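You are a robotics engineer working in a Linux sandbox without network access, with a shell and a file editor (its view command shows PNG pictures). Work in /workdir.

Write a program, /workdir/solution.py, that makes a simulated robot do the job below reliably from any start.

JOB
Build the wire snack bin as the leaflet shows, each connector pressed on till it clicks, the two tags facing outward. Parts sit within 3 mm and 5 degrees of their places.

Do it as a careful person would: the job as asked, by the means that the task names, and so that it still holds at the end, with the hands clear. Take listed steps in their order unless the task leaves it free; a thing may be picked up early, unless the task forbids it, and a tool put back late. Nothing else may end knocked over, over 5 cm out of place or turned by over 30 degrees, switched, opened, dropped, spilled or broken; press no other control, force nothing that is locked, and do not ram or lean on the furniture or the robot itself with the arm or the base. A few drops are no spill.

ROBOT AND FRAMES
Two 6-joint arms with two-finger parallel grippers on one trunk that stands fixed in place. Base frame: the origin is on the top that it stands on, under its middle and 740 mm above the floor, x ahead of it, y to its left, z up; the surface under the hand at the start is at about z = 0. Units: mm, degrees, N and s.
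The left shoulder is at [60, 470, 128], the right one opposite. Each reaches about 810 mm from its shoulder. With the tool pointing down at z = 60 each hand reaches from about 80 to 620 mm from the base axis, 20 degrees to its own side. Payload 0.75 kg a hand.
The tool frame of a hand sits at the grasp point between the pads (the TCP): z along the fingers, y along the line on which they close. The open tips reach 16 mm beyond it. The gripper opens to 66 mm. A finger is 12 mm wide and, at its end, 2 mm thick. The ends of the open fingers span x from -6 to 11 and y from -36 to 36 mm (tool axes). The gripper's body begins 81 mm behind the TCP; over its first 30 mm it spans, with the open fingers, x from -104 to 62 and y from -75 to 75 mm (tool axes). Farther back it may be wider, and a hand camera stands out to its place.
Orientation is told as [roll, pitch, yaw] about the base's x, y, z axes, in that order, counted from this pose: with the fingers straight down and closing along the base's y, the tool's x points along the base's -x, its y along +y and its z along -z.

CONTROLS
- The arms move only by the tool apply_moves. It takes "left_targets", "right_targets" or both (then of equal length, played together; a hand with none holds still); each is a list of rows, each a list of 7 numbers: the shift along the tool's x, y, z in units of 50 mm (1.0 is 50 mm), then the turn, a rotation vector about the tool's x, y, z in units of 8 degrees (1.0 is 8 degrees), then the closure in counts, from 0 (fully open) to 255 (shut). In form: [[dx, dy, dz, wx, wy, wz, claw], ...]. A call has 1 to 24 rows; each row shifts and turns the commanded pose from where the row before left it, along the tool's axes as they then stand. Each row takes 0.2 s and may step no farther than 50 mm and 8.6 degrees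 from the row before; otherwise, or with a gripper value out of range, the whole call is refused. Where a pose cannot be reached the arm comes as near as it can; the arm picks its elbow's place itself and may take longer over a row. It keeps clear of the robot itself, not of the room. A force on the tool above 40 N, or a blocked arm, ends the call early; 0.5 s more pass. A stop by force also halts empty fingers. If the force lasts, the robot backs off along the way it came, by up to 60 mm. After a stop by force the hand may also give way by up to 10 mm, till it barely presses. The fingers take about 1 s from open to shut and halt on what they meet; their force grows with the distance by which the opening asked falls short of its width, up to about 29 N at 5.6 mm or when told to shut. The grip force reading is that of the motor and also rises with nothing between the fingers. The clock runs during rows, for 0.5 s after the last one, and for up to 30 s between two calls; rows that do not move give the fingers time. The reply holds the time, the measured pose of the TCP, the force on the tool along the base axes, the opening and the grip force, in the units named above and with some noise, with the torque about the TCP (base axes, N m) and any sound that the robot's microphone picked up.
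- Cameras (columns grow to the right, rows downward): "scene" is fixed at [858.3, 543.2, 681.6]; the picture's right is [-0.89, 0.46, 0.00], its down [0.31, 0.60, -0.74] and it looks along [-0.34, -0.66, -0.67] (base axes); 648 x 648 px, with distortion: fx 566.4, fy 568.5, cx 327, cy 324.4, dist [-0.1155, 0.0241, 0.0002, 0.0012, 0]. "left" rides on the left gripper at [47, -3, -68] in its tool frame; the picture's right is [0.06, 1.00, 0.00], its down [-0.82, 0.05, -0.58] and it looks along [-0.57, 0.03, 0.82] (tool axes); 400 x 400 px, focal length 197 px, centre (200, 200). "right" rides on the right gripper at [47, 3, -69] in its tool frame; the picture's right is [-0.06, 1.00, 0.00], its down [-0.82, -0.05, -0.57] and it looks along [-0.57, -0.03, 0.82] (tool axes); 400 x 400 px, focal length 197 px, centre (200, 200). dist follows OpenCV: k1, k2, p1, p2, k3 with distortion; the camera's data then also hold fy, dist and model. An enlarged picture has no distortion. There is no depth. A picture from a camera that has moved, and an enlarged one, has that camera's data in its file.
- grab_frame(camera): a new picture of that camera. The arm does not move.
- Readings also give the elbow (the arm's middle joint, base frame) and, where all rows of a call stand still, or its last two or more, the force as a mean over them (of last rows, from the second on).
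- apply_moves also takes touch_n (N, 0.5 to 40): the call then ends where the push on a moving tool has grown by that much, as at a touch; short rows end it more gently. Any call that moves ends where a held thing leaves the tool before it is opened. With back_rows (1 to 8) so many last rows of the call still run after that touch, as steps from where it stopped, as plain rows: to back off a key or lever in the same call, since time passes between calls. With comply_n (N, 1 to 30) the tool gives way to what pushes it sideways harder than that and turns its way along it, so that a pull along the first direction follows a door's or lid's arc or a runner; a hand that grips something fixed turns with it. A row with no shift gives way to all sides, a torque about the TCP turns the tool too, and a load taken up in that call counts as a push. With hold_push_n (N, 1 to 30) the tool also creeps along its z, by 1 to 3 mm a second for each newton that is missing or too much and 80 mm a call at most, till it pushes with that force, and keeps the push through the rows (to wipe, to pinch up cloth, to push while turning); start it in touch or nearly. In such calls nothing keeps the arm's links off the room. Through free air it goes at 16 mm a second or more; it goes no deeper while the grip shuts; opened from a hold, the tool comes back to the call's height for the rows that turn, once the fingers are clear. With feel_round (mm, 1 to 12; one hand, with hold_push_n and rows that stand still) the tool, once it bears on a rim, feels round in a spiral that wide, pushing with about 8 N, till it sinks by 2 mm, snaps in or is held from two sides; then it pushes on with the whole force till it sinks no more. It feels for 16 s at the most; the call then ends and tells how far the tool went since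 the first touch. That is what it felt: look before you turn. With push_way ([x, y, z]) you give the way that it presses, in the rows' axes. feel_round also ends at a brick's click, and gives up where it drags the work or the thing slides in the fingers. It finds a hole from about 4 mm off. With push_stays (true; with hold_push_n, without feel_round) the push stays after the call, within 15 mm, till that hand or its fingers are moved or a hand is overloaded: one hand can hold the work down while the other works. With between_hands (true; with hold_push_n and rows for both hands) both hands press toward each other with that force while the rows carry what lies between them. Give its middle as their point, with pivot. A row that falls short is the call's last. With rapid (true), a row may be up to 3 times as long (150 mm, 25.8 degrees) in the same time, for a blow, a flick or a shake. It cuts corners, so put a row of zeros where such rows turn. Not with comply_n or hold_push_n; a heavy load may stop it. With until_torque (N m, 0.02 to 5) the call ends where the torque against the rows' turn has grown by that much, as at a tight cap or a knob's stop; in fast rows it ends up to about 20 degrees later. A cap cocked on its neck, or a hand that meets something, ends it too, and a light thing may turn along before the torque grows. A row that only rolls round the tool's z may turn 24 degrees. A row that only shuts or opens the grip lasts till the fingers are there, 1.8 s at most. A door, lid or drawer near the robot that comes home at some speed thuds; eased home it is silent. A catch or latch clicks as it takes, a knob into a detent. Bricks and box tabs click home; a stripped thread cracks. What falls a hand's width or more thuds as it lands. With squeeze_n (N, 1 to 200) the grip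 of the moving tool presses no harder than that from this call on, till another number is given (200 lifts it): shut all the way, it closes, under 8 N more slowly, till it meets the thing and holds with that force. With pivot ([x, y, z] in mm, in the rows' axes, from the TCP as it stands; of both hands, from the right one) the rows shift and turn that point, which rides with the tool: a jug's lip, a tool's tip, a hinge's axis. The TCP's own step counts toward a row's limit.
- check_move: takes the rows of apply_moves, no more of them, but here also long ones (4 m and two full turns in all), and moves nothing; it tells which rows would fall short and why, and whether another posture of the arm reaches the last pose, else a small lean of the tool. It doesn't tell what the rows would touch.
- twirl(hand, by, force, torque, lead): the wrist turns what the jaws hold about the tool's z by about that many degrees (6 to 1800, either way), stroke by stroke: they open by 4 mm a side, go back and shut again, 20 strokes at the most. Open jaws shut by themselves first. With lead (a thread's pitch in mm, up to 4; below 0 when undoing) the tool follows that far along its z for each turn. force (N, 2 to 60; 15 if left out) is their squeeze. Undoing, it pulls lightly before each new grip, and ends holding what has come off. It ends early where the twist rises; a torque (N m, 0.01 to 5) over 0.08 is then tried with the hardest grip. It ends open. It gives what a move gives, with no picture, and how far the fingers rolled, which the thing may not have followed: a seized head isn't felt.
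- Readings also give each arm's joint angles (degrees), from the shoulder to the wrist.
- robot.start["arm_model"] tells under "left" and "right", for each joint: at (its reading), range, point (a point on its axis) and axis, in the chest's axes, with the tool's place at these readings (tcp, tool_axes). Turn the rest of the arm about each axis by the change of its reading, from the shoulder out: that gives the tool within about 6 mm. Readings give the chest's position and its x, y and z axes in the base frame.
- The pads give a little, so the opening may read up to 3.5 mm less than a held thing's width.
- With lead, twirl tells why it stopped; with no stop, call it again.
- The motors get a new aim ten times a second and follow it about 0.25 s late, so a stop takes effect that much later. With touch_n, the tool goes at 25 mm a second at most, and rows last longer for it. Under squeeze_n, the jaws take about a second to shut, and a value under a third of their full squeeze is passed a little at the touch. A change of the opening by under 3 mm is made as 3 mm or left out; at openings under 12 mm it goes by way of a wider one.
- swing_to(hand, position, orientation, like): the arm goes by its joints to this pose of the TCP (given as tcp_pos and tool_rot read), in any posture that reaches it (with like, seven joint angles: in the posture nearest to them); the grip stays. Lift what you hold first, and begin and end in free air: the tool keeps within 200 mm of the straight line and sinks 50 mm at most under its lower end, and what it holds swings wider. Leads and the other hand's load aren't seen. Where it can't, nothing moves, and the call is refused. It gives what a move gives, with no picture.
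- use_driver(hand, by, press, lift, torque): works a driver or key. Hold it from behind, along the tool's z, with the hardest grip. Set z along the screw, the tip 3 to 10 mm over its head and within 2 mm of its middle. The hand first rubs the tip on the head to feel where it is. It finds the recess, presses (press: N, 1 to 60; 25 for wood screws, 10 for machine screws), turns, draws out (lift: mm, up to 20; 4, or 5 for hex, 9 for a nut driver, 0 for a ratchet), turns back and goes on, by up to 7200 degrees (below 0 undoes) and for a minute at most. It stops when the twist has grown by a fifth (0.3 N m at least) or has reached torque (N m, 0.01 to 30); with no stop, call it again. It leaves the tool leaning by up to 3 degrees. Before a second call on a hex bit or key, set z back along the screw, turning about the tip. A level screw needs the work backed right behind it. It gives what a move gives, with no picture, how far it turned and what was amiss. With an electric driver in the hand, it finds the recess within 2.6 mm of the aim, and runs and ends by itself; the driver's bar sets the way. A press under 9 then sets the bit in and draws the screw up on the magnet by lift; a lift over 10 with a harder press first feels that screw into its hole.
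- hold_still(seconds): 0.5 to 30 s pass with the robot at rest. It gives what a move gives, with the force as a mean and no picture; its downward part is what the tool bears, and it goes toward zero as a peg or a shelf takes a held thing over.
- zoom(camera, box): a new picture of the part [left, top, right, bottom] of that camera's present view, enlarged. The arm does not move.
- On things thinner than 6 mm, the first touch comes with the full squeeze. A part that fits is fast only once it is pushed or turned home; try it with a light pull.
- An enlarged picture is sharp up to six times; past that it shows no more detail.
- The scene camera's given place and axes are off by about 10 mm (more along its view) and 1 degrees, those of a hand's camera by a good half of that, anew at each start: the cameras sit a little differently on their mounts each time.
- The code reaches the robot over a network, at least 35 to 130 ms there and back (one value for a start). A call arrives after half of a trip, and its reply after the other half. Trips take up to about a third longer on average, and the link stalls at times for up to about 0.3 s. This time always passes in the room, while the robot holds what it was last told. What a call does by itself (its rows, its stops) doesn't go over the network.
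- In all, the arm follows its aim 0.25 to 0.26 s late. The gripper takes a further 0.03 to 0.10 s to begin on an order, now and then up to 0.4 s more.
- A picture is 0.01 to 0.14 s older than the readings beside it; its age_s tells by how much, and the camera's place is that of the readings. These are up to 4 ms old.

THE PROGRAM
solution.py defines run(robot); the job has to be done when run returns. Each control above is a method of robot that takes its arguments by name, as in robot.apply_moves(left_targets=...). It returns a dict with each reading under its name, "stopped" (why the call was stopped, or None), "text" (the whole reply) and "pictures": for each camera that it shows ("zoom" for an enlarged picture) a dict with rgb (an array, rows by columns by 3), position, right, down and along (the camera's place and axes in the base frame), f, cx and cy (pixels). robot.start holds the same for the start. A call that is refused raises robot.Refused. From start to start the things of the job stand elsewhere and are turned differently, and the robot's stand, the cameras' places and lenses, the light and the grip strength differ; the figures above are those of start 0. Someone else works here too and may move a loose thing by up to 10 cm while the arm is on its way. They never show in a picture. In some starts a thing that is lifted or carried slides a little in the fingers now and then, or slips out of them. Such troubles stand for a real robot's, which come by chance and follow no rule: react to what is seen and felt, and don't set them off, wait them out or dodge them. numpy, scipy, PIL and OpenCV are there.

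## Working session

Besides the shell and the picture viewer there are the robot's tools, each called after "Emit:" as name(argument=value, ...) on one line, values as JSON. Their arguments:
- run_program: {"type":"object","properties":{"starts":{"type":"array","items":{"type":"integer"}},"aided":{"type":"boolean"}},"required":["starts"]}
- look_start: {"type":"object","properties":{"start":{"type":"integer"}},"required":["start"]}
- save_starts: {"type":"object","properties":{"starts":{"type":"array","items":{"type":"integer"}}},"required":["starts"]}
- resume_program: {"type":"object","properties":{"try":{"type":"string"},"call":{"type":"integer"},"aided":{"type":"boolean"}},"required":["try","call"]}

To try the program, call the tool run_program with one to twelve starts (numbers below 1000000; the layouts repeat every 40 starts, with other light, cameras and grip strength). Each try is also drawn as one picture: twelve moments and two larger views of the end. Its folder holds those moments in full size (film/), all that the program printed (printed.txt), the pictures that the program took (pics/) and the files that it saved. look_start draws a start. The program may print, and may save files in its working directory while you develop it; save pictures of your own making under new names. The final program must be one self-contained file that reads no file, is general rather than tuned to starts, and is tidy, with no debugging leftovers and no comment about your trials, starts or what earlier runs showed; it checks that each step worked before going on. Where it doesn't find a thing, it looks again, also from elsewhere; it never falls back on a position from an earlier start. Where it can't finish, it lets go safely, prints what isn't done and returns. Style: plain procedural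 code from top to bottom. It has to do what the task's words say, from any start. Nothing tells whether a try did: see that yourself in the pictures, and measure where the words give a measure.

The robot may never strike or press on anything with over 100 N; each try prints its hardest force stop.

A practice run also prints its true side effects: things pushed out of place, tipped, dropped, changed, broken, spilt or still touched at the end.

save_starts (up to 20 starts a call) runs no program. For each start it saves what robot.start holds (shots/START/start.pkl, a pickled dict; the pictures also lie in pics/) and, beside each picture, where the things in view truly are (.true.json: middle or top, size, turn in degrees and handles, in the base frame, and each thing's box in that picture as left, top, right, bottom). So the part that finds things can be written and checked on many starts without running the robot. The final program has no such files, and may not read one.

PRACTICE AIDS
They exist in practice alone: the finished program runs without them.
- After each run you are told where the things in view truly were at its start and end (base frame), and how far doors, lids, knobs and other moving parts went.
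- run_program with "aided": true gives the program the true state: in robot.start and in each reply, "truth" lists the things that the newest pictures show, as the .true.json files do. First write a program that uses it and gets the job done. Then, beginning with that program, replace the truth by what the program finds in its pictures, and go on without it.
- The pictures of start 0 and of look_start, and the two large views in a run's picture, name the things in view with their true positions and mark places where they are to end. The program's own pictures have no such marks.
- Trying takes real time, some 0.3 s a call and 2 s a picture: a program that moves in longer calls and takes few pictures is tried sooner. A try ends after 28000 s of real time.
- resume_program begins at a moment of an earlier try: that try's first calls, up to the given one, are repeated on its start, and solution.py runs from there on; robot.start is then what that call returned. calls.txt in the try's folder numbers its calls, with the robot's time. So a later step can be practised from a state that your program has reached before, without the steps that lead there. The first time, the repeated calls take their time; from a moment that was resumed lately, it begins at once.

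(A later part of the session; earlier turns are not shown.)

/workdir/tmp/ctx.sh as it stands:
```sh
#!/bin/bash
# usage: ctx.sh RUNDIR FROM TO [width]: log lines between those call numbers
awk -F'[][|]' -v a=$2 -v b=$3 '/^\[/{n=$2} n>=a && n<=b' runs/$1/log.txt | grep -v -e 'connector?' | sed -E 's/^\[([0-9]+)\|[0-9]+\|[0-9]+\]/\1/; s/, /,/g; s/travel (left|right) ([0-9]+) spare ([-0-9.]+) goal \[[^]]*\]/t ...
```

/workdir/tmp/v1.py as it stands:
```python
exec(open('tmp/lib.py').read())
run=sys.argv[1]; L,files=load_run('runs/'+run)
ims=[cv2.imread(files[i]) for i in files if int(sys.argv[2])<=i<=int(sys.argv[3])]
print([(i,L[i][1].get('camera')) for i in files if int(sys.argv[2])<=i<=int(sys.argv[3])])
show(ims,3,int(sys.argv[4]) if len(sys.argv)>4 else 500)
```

```bash
cd /workdir && tmp/ctx.sh 026_start4 952 1003 260; python3 tmp/v1.py 026_start4 953 985
```

```text
952 CHECKPOINT connector
952   vantage 149 3.64 3.63
952 travel left 1 8.4 [334.4,427.1,95.5,-135.3,4.1,-170.6]
955 tag? salty [[0.5,[377.6,365.4,40.3,-1.0,-13.2,91.8]],[0.47,[396.1,346.6,28.0,3.7,0.4,-133.9]],[0.45,[381.1,356.6,36.2,-16.2,5.7,-94.9]]]
955   inspected tag False [377.6,365.4,40.3,-1.0,-13.2,91.8] ['off',[3.6,0.4,4.3],'yaw',91.76,90.0,'tilt',13.21,0]
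955 FORGET tag [377.6,365.4,40.3,-1.0,-13.2,91.8]
955 SETBACK the tag is not where it should be
955 CHECKPOINT setback
955 travel left 1 7.88 [350.0,500.0,290.0,180.0,40.0,112.0]
957 search floor scene [[696,0.94,[442.8,185.2,-0.0,177.1]],[94,0.36,[398.4,187.4,0.0,177.1]],[49,0.29,[377.5,187.9,0.7,177.2]]]
960 tag? salty [[1.05,[375.3,366.6,29.5,-0.4,-0.5,89.4]],[0.93,[375.3,366.6,29.5,179.5,-0.0,89.2]],[0.88,[375.8,367.3,31.0,12.7,88.5,101.7]]]
960   vantage 158 3.84 3.68
960 travel left 1 38.0 [294.8,473.4,151.0,-133.1,-2.4,-166.4]
963 tag? salty [[0.34,[392.3,370.5,44.9,-0.0,3.5,-119.5]],[0.33,[392.4,372.0,40.7,0.6,-6.5,28.6]],[0.31,[394.2,370.6,37.1,5.2,7.4,-172.6]]]
963   inspected tag False [392.3,370.5,44.9,-0.0,3.5,-119.5] ['off',[18.3,5.5,8.9],'yaw',-119.52,90.0,'tilt',3.47,0]
963 FORGET tag [392.3,370.5,44.9,-0.0,3.5,-119.5]
963 SETBACK the tag is not where it should be
963 CHECKPOINT setback
963 travel left 1 38.0 [350.0,500.0,290.0,180.0,40.0,112.0]
965 search floor scene [[697,0.94,[442.8,185.2,0.0,177.1]],[98,0.37,[398.5,187.4,0.0,177.2]],[230,0.59,[441.5,162.8,-0.2,177.1]]]
968 tag? salty [[1.03,[375.3,366.6,29.5,-0.4,-0.4,89.4]],[0.92,[375.3,366.6,29.5,179.5,-0.2,89.3]],[0.87,[375.8,367.1,31.5,18.4,88.0,107.3]]]
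968   vantage 143 3.95 3.95
968 travel left 1 11.09 [266.4,352.6,175.8,147.8,-1.5,127.5]
971 tag? salty [[0.28,[388.1,384.8,35.1,12.2,-0.2,61.2]],[0.27,[383.1,384.2,27.7,-17.4,0.3,-91.1]],[0.27,[388.1,379.7,34.6,6.9,-12.4,-155.7]]]
971   inspected tag False [388.1,384.8,35.1,12.2,-0.2,61.2] ['off',[14.1,19.8,-0.9],'yaw',61.19,90.0,'tilt',12.23,0]
971 FORGET tag [388.1,384.8,35.1,12.2,-0.2,61.2]
971 SETBACK the tag is not where it should be
971 CHECKPOINT setback
971 travel left 1 9.93 [350.0,500.0,290.0,180.0,40.0,112.0]
973 search floor scene [[691,0.94,[442.8,185.2,-0.0,177.1]],[94,0.36,[398.4,187.4,0.1,177.1]],[57,0.27,[444.2,214.1,0.1,177.6]]]
976 tag? salty [[1.04,[375.3,366.6,29.5,-0.5,-0.3,89.3]],[0.92,[375.3,366.7,29.5,179.4,-0.0,89.3]],[0.91,[376.0,367.1,31.0,-165.1,-89.1,-105.5]]]
976   vantage 161 3.82 3.73
976 travel left 1 38.0 [287.0,482.7,130.6,-122.3,-10.6,-158.2]
979 tag? salty [[0.54,[379.4,360.6,34.9,-0.3,0.7,89.0]],[0.51,[397.5,341.8,29.1,-7.0,3.0,39.0]],[0.47,[383.2,358.6,31.5,-4.9,-0.1,-80.6]]]
979   inspected tag False [379.4,360.6,34.9,-0.3,0.7,89.0] ['off',[5.4,-4.4,-1.1],'yaw',88.99,90.0,'tilt',0.77,0]
979 FORGET tag [379.4,360.6,34.9,-0.3,0.7,89.0]
979 SETBACK the tag is not where it should be
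979 CHECKPOINT setback
979 travel left 1 38.0 [350.0,500.0,290.0,180.0,40.0,112.0]
981 search floor scene [[695,0.94,[442.8,185.2,-0.0,177.1]],[94,0.36,[398.5,187.4,0.1,177.1]],[229,0.59,[441.4,162.9,-0.3,177.1]]]
984 tag? salty [[1.04,[375.3,366.6,29.5,-0.4,-0.5,89.4]],[0.93,[375.3,366.6,29.5,179.4,-0.3,89.3]],[0.91,[375.9,367.2,31.0,-168.9,-88.9,-101.8]]]
984   vantage 156 3.72 3.71
984 travel left 1 38.0 [308.2,426.3,151.4,-149.8,4.1,-169.9]
987 tag? salty [[0.31,[385.7,385.0,30.1,-0.5,23.0,51.3]],[0.26,[391.0,381.5,35.4,-4.9,18.9,-0.2]],[0.23,[383.9,381.5,31.1,-4.6,-5.4,97.5]]]
987   inspected tag False [385.7,385.0,30.1,-0.5,23.0,51.3] ['off',[11.7,20.0,-5.9],'yaw',51.33,90.0,'tilt',22.97,0]
987 FORGET tag [385.7,385.0,30.1,-0.5,23.0,51.3]
987 SETBACK the tag is not where it should be
987 CHECKPOINT setback
987 travel left 1 38.0 [350.0,500.0,290.0,180.0,40.0,112.0]
989 search floor scene [[694,0.94,[442.8,185.2,0.0,177.1]],[95,0.36,[398.4,187.5,-0.0,177.1]],[229,0.59,[441.4,162.9,-0.3,177.1]]]
992 tag? salty [[1.04,[375.3,366.6,29.5,-0.5,-0.4,89.4]],[0.9,[375.9,367.2,31.0,-177.1,-89.0,-93.5]],[0.88,[374.6,367.3,30.5,-177.6,-2.5,88.2]]]
992   vantage 165 3.79 3.55
992 travel left 2 15.95 [314.4,348.1,118.7,144.3,-11.4,118.8]
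995 tag? salty [[0.55,[376.2,362.4,37.3,-2.9,-0.7,89.8]],[0.5,[381.0,362.0,40.7,-0.2,-0.4,-78.2]],[0.41,[374.0,362.5,45.2,8.5,-1.9,103.5]]]
995   inspected tag False [376.2,362.4,37.3,-2.9,-0.7,89.8] ['off',[2.2,-2.6,1.3],'yaw',89.77,90.0,'tilt',2.94,0]
995 FORGET tag [376.2,362.4,37.3,-2.9,-0.7,89.8]
995 SETBACK the tag is not where it should be
995 CHECKPOINT setback
995 travel left 1 16.05 [350.0,500.0,290.0,180.0,40.0,112.0]
997 search floor scene [[694,0.94,[442.8,185.2,-0.0,177.1]],[96,0.36,[398.5,187.4,0.1,177.1]],[226,0.58,[441.4,162.9,-0.3,177.1]]]
1000 tag? salty [[1.04,[375.3,366.6,29.5,-0.4,-0.3,89.4]],[0.92,[375.3,366.7,29.5,179.5,0.0,89.2]],[0.88,[375.7,367.3,31.0,17.0,88.4,106.1]]]
1000   vantage 157 3.87 3.87
1000 travel left 1 14.91 [327.1,455.5,103.0,-130.9,7.9,-179.3]
1003 tag? salty [[0.42,[387.7,369.8,34.3,3.8,6.5,47.6]],[0.39,[382.5,367.7,38.3,-3.7,-22.9,-132.8]],[0.38,[385.7,371.6,36.3,3.3,8.8,20.9]]]
1003   inspected tag False [387.7,369.8,34.3,3.8,6.5,47.6] ['off',[13.7,4.8,-1.7],'yaw',47.61,90.0,'tilt',7.56,0]
1003 FORGET tag [387.7,369.8,34.3,3.8,6.5,47.6]
1003 SETBACK the tag is not where it should be
1003 CHECKPOINT setback
1003 travel left 1 15.48 [350.0,500.0,290.0,180.0,40.0,112.0]
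[(954, 'left'), (955, 'scene'), (957, 'scene'), (958, 'scene'), (959, 'scene'), (960, 'scene'), (962, 'left'), (963, 'scene'), (965, 'scene'), (966, 'scene'), (967, 'scene'), (968, 'scene'), (970, 'left'), (971, 'scene'), (973, 'scene'), (974, 'scene'), (975, 'scene'), (976, 'scene'), (978, 'left'), (979, 'scene'), (981, 'scene'), (982, 'scene'), (983, 'scene'), (984, 'scene')]
```

View /workdir/tmp/a.png

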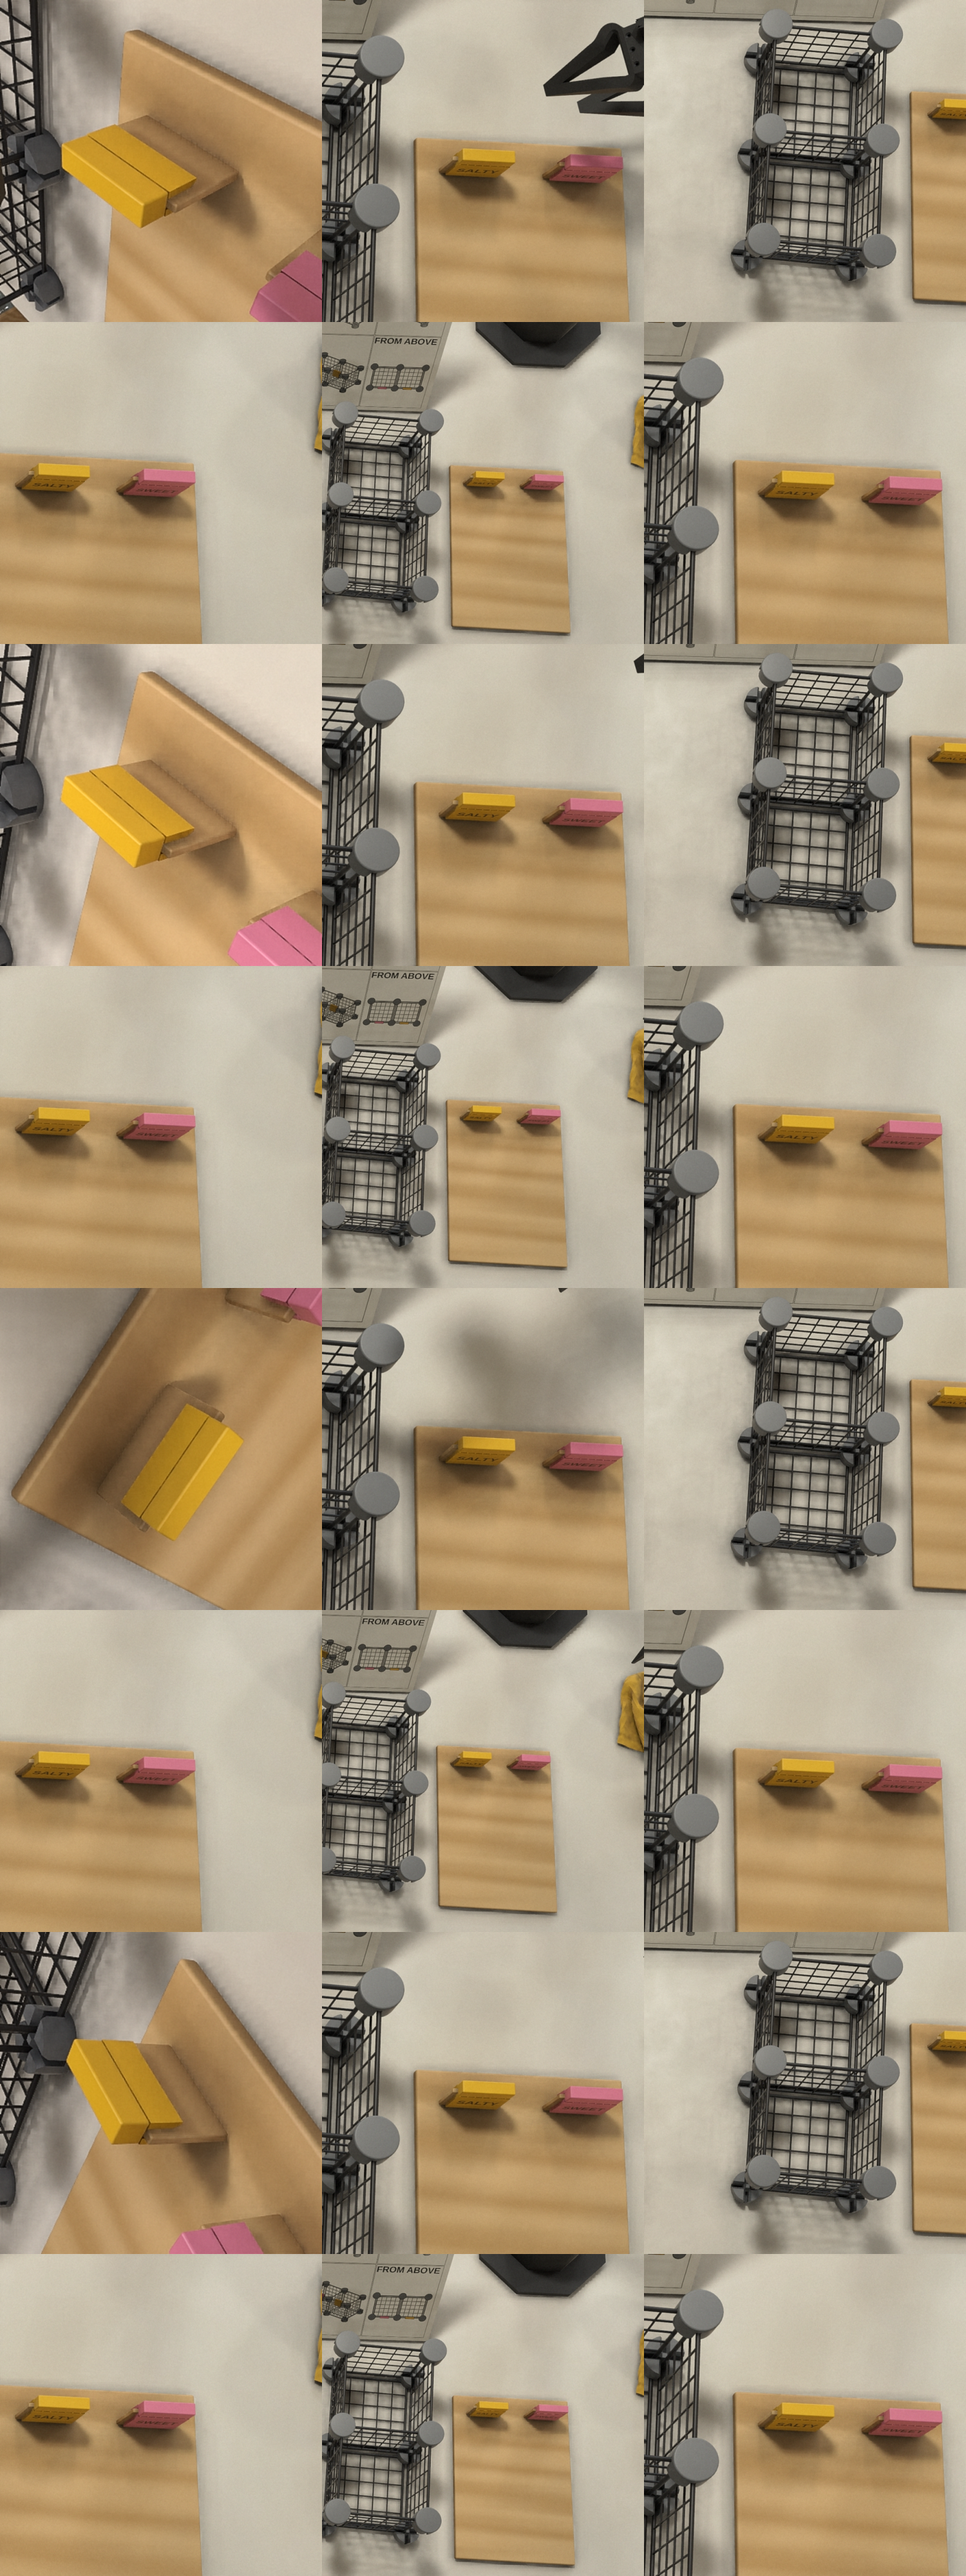

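```bash
cd /workdir && tmp/ctx.sh 026_start4 1018 1070 200 | grep -v "CHECKPOINT\|vantage\|search" | tail -22; echo ======; n=$(grep "CHECKPOINT connector" runs/026_start12/log.txt | tail -1 | sed -E 's/^\[([0-9]+).*/\1/'); tmp/ctx.sh 026_start12 $n $((n+75)) 330 | grep -v "CHECKPOINT\|vantage\|search\|there?"
```

```text
1019 SETBACK the tag is not where it should be
1019 travel left 1 32.02 [350.0,500.0,290.0,180.0,40.0,112.0]
1024 tag? salty [[1.04,[375.3,366.6,29.5,-0.4,-0.5,89.5]],[0.92,[375.3,366.6,29.5,179.4,-0.1,89.3]],[0.9,[375.9,367.2,31.0,-178.3,-89.0,-92.3]]]
1024 travel left 1 10.67 [316.4,358.6,145.4,155.6,-32.2,70.2]
1027 tag? salty [[0.81,[379.2,362.8,38.4,11.3,0.0,-90.5]],[0.58,[381.6,360.3,35.2,5.7,-5.0,-107.6]],[0.53,[376.7,363.8,37.6,1.0,-2.9,97.7]]]
1027   inspected tag True [379.2,362.8,38.4,11.3,0.0,-90.5] ['off',[5.2,-2.2,2.4],'yaw',-90.53,90.0,'tilt',11.27,0]
1027 plan tag cost 5.05 of 206 [[379.2,362.8,38.4,11.3,0.0,-90.5],['left',30,[-2.6,0.0,25.2,180.0,15.0,180.0]],[383.4,250.4,114.2,-0.2,0.1,177.1]]
1027 STEP pick tag left
1027 travel left 1 7.99 [365.9,377.1,105.7,168.3,14.7,86.5]
1031   seen tag 120 0.47 [380.4,363.8,37.0,11.9,0.5,-90.6] ['off',[6.4,-1.2,1.0],'yaw',-90.61,90.0,'tilt',11.89,0]
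1037   shut 10.3 for 10 [0.9,0.4,1.5]
1041 plan tag cost 1.66 of 1 [['left',30,[-2.2,-0.0,23.9,180.0,15.0,180.0]],[383.4,250.4,114.2,-0.2,0.1,177.1]]
1041 STEP fit tag left
1041 travel left 1 3.0 [385.7,289.1,179.1,-179.8,14.9,-2.8]
1042 travel right 1 38.0 [319.5,77.9,251.1,119.5,10.8,-170.9]
1046   seen floor 702 0.03 [435.4,188.2,1.4,-0.3,-0.2,178.1] ['off',[103.4,130.2,-8.6],'yaw',178.07,-73.0,'tilt',0.33,0]
1046 SETBACK the floor is not where it should be
1046 travel right 1 38.0 [350.0,-500.0,290.0,-180.0,40.0,-112.0]
1047 travel left 1 12.0 [510.0,600.0,82.2,180.0,5.0,-163.9]
1062 FORGET tag [508.3,599.8,28.0,0.1,9.5,16.3]
1062 travel left 1 38.0 [350.0,500.0,290.0,180.0,40.0,112.0]
1064 END [['tag','salty'],['tag','sweet']]
======
1075 travel left 1 30.61 [424.1,415.0,122.8,-133.1,-7.5,158.6]
1078 tag? salty [[0.87,[415.0,315.3,13.5,-89.4,-0.2,25.0]],[0.87,[414.9,315.6,13.6,-90.0,-0.4,24.9]],[0.82,[414.5,316.1,13.5,88.0,0.4,24.4]]]
1078   inspected tag True [415.0,315.3,13.5,-89.4,-0.2,25.0] ['off',[3.0,-2.7,-0.5],'yaw',25.0,25.0,'tilt',89.36,90]
1078 plan tag cost 8.76 of 194 [[415.0,315.3,13.5,-89.4,-0.2,25.0],['left',85,[0.0,-13.5,20.4,180.0,-75.0,90.0]],['right',103,[0.0,-12.1,-11.3,0.0,-45.0,-90.0]],['left',28,[-5.0,0.0,24.2,180.0,30.0,180.0]],[480.4,41.8,113.6,0.2,0.0,-49.2]]
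1078 STEP pick tag left
1078 travel left 1 2.77 [401.5,343.7,70.8,179.8,14.4,115.0]
1082   seen tag 132 0.61 [415.4,316.5,14.7,-89.0,-0.4,25.2] ['off',[3.4,-1.5,0.7],'yaw',25.17,25.0,'tilt',88.97,90]
1090   shut 42.9 for 43 [-0.2,0.5,0.5]
1093 plan tag cost 6.05 of 193 [['left',85,[0.0,-13.0,19.9,180.0,-75.0,90.0]],['right',103,[0.0,-12.1,-11.3,0.0,-45.0,-90.0]],['left',28,[-5.0,0.0,24.2,180.0,30.0,180.0]],[480.4,41.8,113.6,0.2,0.0,-49.2]]
1093 STEP hand over tag left
1093 travel left 3 3.0 [414.0,-42.8,286.5,110.3,33.2,87.9]
1095 travel right 1 38.0 [317.2,-210.3,445.8,136.4,7.6,176.9]
1099   trials 1 [[83.0,210,0.8]] grip change [1.9,-1.0,-3.2,-2.5,-1.4,0.5] [[-0.0,-0.0,0.0],[-4.0,-2.1,-6.0],[1.1,1.3,0.7]]
1099   seen tag 210 0.8 [424.8,-60.7,289.0,-140.0,-50.3,54.5] ['off',[0.8,-4.7,1.0],'yaw',54.47,55.0,'tilt',119.3,119]
1099 SETBACK there is no room for the right arm
1099 travel right 1 38.0 [350.0,-500.0,290.0,-180.0,40.0,-112.0]
1101 travel left 2 38.0 [350.0,500.0,290.0,180.0,40.0,112.0]
1105 plan tag cost 7.19 of 193 [['left',85,[-1.5,-13.0,22.5,-173.7,-77.4,83.4]],['right',103,[0.0,-12.1,-11.3,0.0,-45.0,-90.0]],['left',28,[-5.0,0.0,24.2,180.0,30.0,180.0]],[479.7,41.6,113.8,0.3,0.0,-49.1]]
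1105 STEP hand over tag left
1105 travel left 1 37.03 [412.9,-41.2,284.1,111.4,30.9,90.1]
1107 travel right 1 38.0 [292.6,-227.0,420.6,117.0,-49.9,131.9]
1111   trials 1 [[69.4,209,0.73]] grip change [-0.3,-0.2,0.1,0.4,0.0,-0.0] [[-0.0,-0.0,0.0],[0.4,0.0,-6.4],[0.6,1.5,1.3]]
1111   seen tag 209 0.73 [427.0,-59.0,286.1,-136.2,-51.7,53.2] ['off',[1.0,-5.0,0.1],'yaw',53.22,53.0,'tilt',116.59,116]
1111 SETBACK there is no room for the right arm
1111 travel right 1 38.0 [350.0,-500.0,290.0,-180.0,40.0,-112.0]
1113 travel left 1 37.27 [350.0,500.0,290.0,180.0,40.0,112.0]
1117 plan tag cost 8.23 of 193 [['left',85,[-1.1,-12.7,22.6,-173.9,-77.0,83.6]],['right',103,[0.0,-12.1,-11.3,0.0,-45.0,-90.0]],['left',28,[-5.0,0.0,24.2,180.0,30.0,180.0]],[479.7,41.6,113.8,0.3,0.0,-49.1]]
1117 STEP hand over tag left
1117 travel left 1 37.62 [413.3,-41.0,284.3,111.2,31.1,89.6]
1119 travel right 1 38.0 [315.9,-232.6,443.3,134.6,10.1,-179.5]
1123   trials 1 [[72.6,206,0.75]] grip change [0.2,-0.4,0.3,-0.7,-0.0,0.4] [[-0.0,-0.0,0.0],[-1.8,-2.3,-6.7],[1.0,1.6,0.0]]
1123   seen tag 206 0.75 [424.5,-61.9,285.7,-137.2,-51.4,53.0] ['off',[0.5,-4.9,0.7],'yaw',53.01,53.0,'tilt',117.24,116]
1123 SETBACK there is no room for the right arm
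1123 travel right 1 38.0 [350.0,-500.0,290.0,-180.0,40.0,-112.0]
1125 travel left 2 35.87 [350.0,500.0,290.0,180.0,40.0,112.0]
1129 plan tag cost 8.93 of 193 [['left',85,[-1.4,-12.6,22.1,-173.2,-77.7,82.6]],['right',103,[0.0,-12.1,-11.3,0.0,-45.0,-90.0]],['left',8,[-14.6,0.0,25.2,180.0,15.0,180.0]],[479.7,41.6,113.8,0.3,0.0,-49.1]]
1129 STEP hand over tag left
1129 travel left 2 35.95 [413.4,-41.5,284.2,111.2,30.7,90.4]
1131 travel right 1 38.0 [266.5,-227.7,419.7,-130.8,15.0,-76.1]
1135   trials 1 [[70.0,205,0.74]] grip change [0.0,6.0,1.9,1.3,0.9,-0.8] [[0.0,0.0,-0.0],[2.8,1.9,-4.1],[1.0,-3.8,3.5]]
1135   seen tag 205 0.74 [431.1,-59.2,282.5,-135.5,-53.0,53.2] ['off',[5.1,-3.2,-2.5],'yaw',53.16,54.0,'tilt',115.43,116]
1135 SETBACK there is no room for the right arm
1135 travel right 1 38.0 [350.0,-500.0,290.0,-180.0,40.0,-112.0]
1137 travel left 2 35.14 [350.0,500.0,290.0,180.0,40.0,112.0]
1140 travel left 1 12.0 [300.0,600.0,61.0,-180.0,5.0,-151.6]
```

```bash
cd /workdir; ls; wc -l src/*.py; cat build.sh; cat exp/e13.py; cat exp/devlog.py
```

```text
build.sh
exp
pics
runs
shots
solution.py
src
src_019
src_024
src_025
src_025b
src_026
start0
tmp
   212 src/a_geom.py
   179 src/b_parts.py
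   177 src/c_arm.py
   357 src/d_see.py
   108 src/e_path.py
   237 src/f_find.py
   125 src/g_survey.py
   253 src/h_plan.py
   352 src/i_act.py
   201 src/j_main.py
  2201 total
#!/bin/bash
# usage: build.sh EXP [RUN CALL]   (with RUN and CALL: embeds that checkpoint for resume_program)
cat src/*.py exp/devlog.py > solution.py
if [ -n "$2" ]; then python3 - "$2" "$3" >> solution.py <<'P'
import sys,base64,zlib,pickle
d=pickle.load(open(f'runs/{sys.argv[1]}/room_{int(sys.argv[2]):04d}.pkl','rb')); d.pop('grasps',None)
print('SAVED = %r'%base64.b64encode(zlib.compress(pickle.dumps(d))).decode())
P
else echo "SAVED = None" >> solution.py; fi
cat exp/$1.py >> solution.py
python3 -c "import ast;ast.parse(open('solution.py').read())"

def run(robot):
    try:
        room = restored(robot) if SAVED else new_room(Logged(robot))
        if SAVED and room.unrest: take_stock(room)
        work(room)
        finish(room)
        log("END", [(s.kind, s.word) for s in open_seats(room)])
    except Exception:
        log(_tb.format_exc())
    finally:
        save_log()

# ---- development logging
import pickle, time as _time, os as _os, traceback as _tb, base64 as _b64
LOG = []
_logf = open('log.txt', 'w')
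_t0 = _time.time()
def _fmt(x):
    if isinstance(x, np.ndarray): return np.round(x, 1).tolist() if x.dtype.kind == 'f' else x.tolist()
    if isinstance(x, (float, np.floating)): return round(float(x), 2)
    if isinstance(x, (list, tuple)): return [_fmt(y) for y in x]
    return x
def log(*a):
    print(f'[{len(LOG)-1}|{_time.time()-_t0:.0f}|{_time.process_time():.0f}]', *[_fmt(x) for x in a], file=_logf, flush=True)
def brief(T):
    return np.round(np.r_[T[:3, 3], Rotation.from_matrix(T[:3, :3]).as_euler('xyz', degrees=True)], 1)
class Logged:
    def __init__(self, robot):
        self.r = robot; self.start = robot.start; self.Refused = robot.Refused
        LOG.append(('start', {}, self.strip(robot.start)))
    def strip(self, r):
        d = {k: v for k, v in r.items() if k not in ('pictures', 'text')}
        d['text'] = ''
        d['pictures'] = {c: {k: v for k, v in p.items() if k != 'rgb'} for c, p in r.get('pictures', {}).items()}
        return d
    def __getattr__(self, name):
        f = getattr(self.r, name)
        def call(**k):
            try: r = f(**k)
            except self.Refused as e:
                log('REFUSED', name, str(e)); raise
            LOG.append((name, k, self.strip(r)))
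            if name not in ('zoom', 'grab_frame'):
                x = [l for l in r['text'].split('\n') if l and not l.startswith(('time', 'left_', 'right_', 'chest', 'left joints allow', 'right joints allow'))]
                if x: log('  TEXT', name, x)
            return r
        return call
def save_log():
    pickle.dump(LOG, open('log.pkl', 'wb'))
def checkpoint(room, name=''):
    """Saves the room, so that a try can be resumed from here."""
    d = {k: v for k, v in vars(room).items() if k not in ('robot', 'lenses', 'grasps')}
    shapes = [t.shape for t in room.things]
    for t in room.things: t.shape = None
    pickle.dump(d, open(f'room_{len(LOG)-1:04d}.pkl', 'wb'))
    for t, s in zip(room.things, shapes): t.shape = s
    log('CHECKPOINT', name)
def true_of(thing):
    """The truth nearest to a thing, from the newest picture (aided runs only)."""
    for l in LOG[::-1]:
        if l[2].get('truth') and l[2]['pictures']:
            ts = [t for t in l[2]['truth'] if thing.kind in t['name']]
            if not ts: return None
            t = min(ts, key=lambda t: np.linalg.norm(t['centre'] - thing.pose[:3, 3]))
            return ['off', thing.pose[:3, 3] - t['centre'], 'yaw', bearing(thing.pose[:3, 0]), t['yaw'], 'tilt', np.degrees(np.arccos(min(1, thing.pose[2, 2]))), t['tilt']]
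def restored(robot):
    import zlib
    room = SimpleNamespace(**pickle.loads(zlib.decompress(_b64.b64decode(SAVED))))
    room.robot, room.grasps = Logged(robot), {}
    for t in room.things: t.shape = SHAPES[t.kind]
    room.lenses = {c: room.robot.grab_frame(camera=c)['pictures'][c] for c in ('scene', 'left', 'right')}
    LOG[0][2]['pictures'] = {c: {k: v for k, v in p.items() if k != 'rgb'} for c, p in room.lenses.items()}
    checkpoint(room, 'calibrated (restored)')
    return room
```

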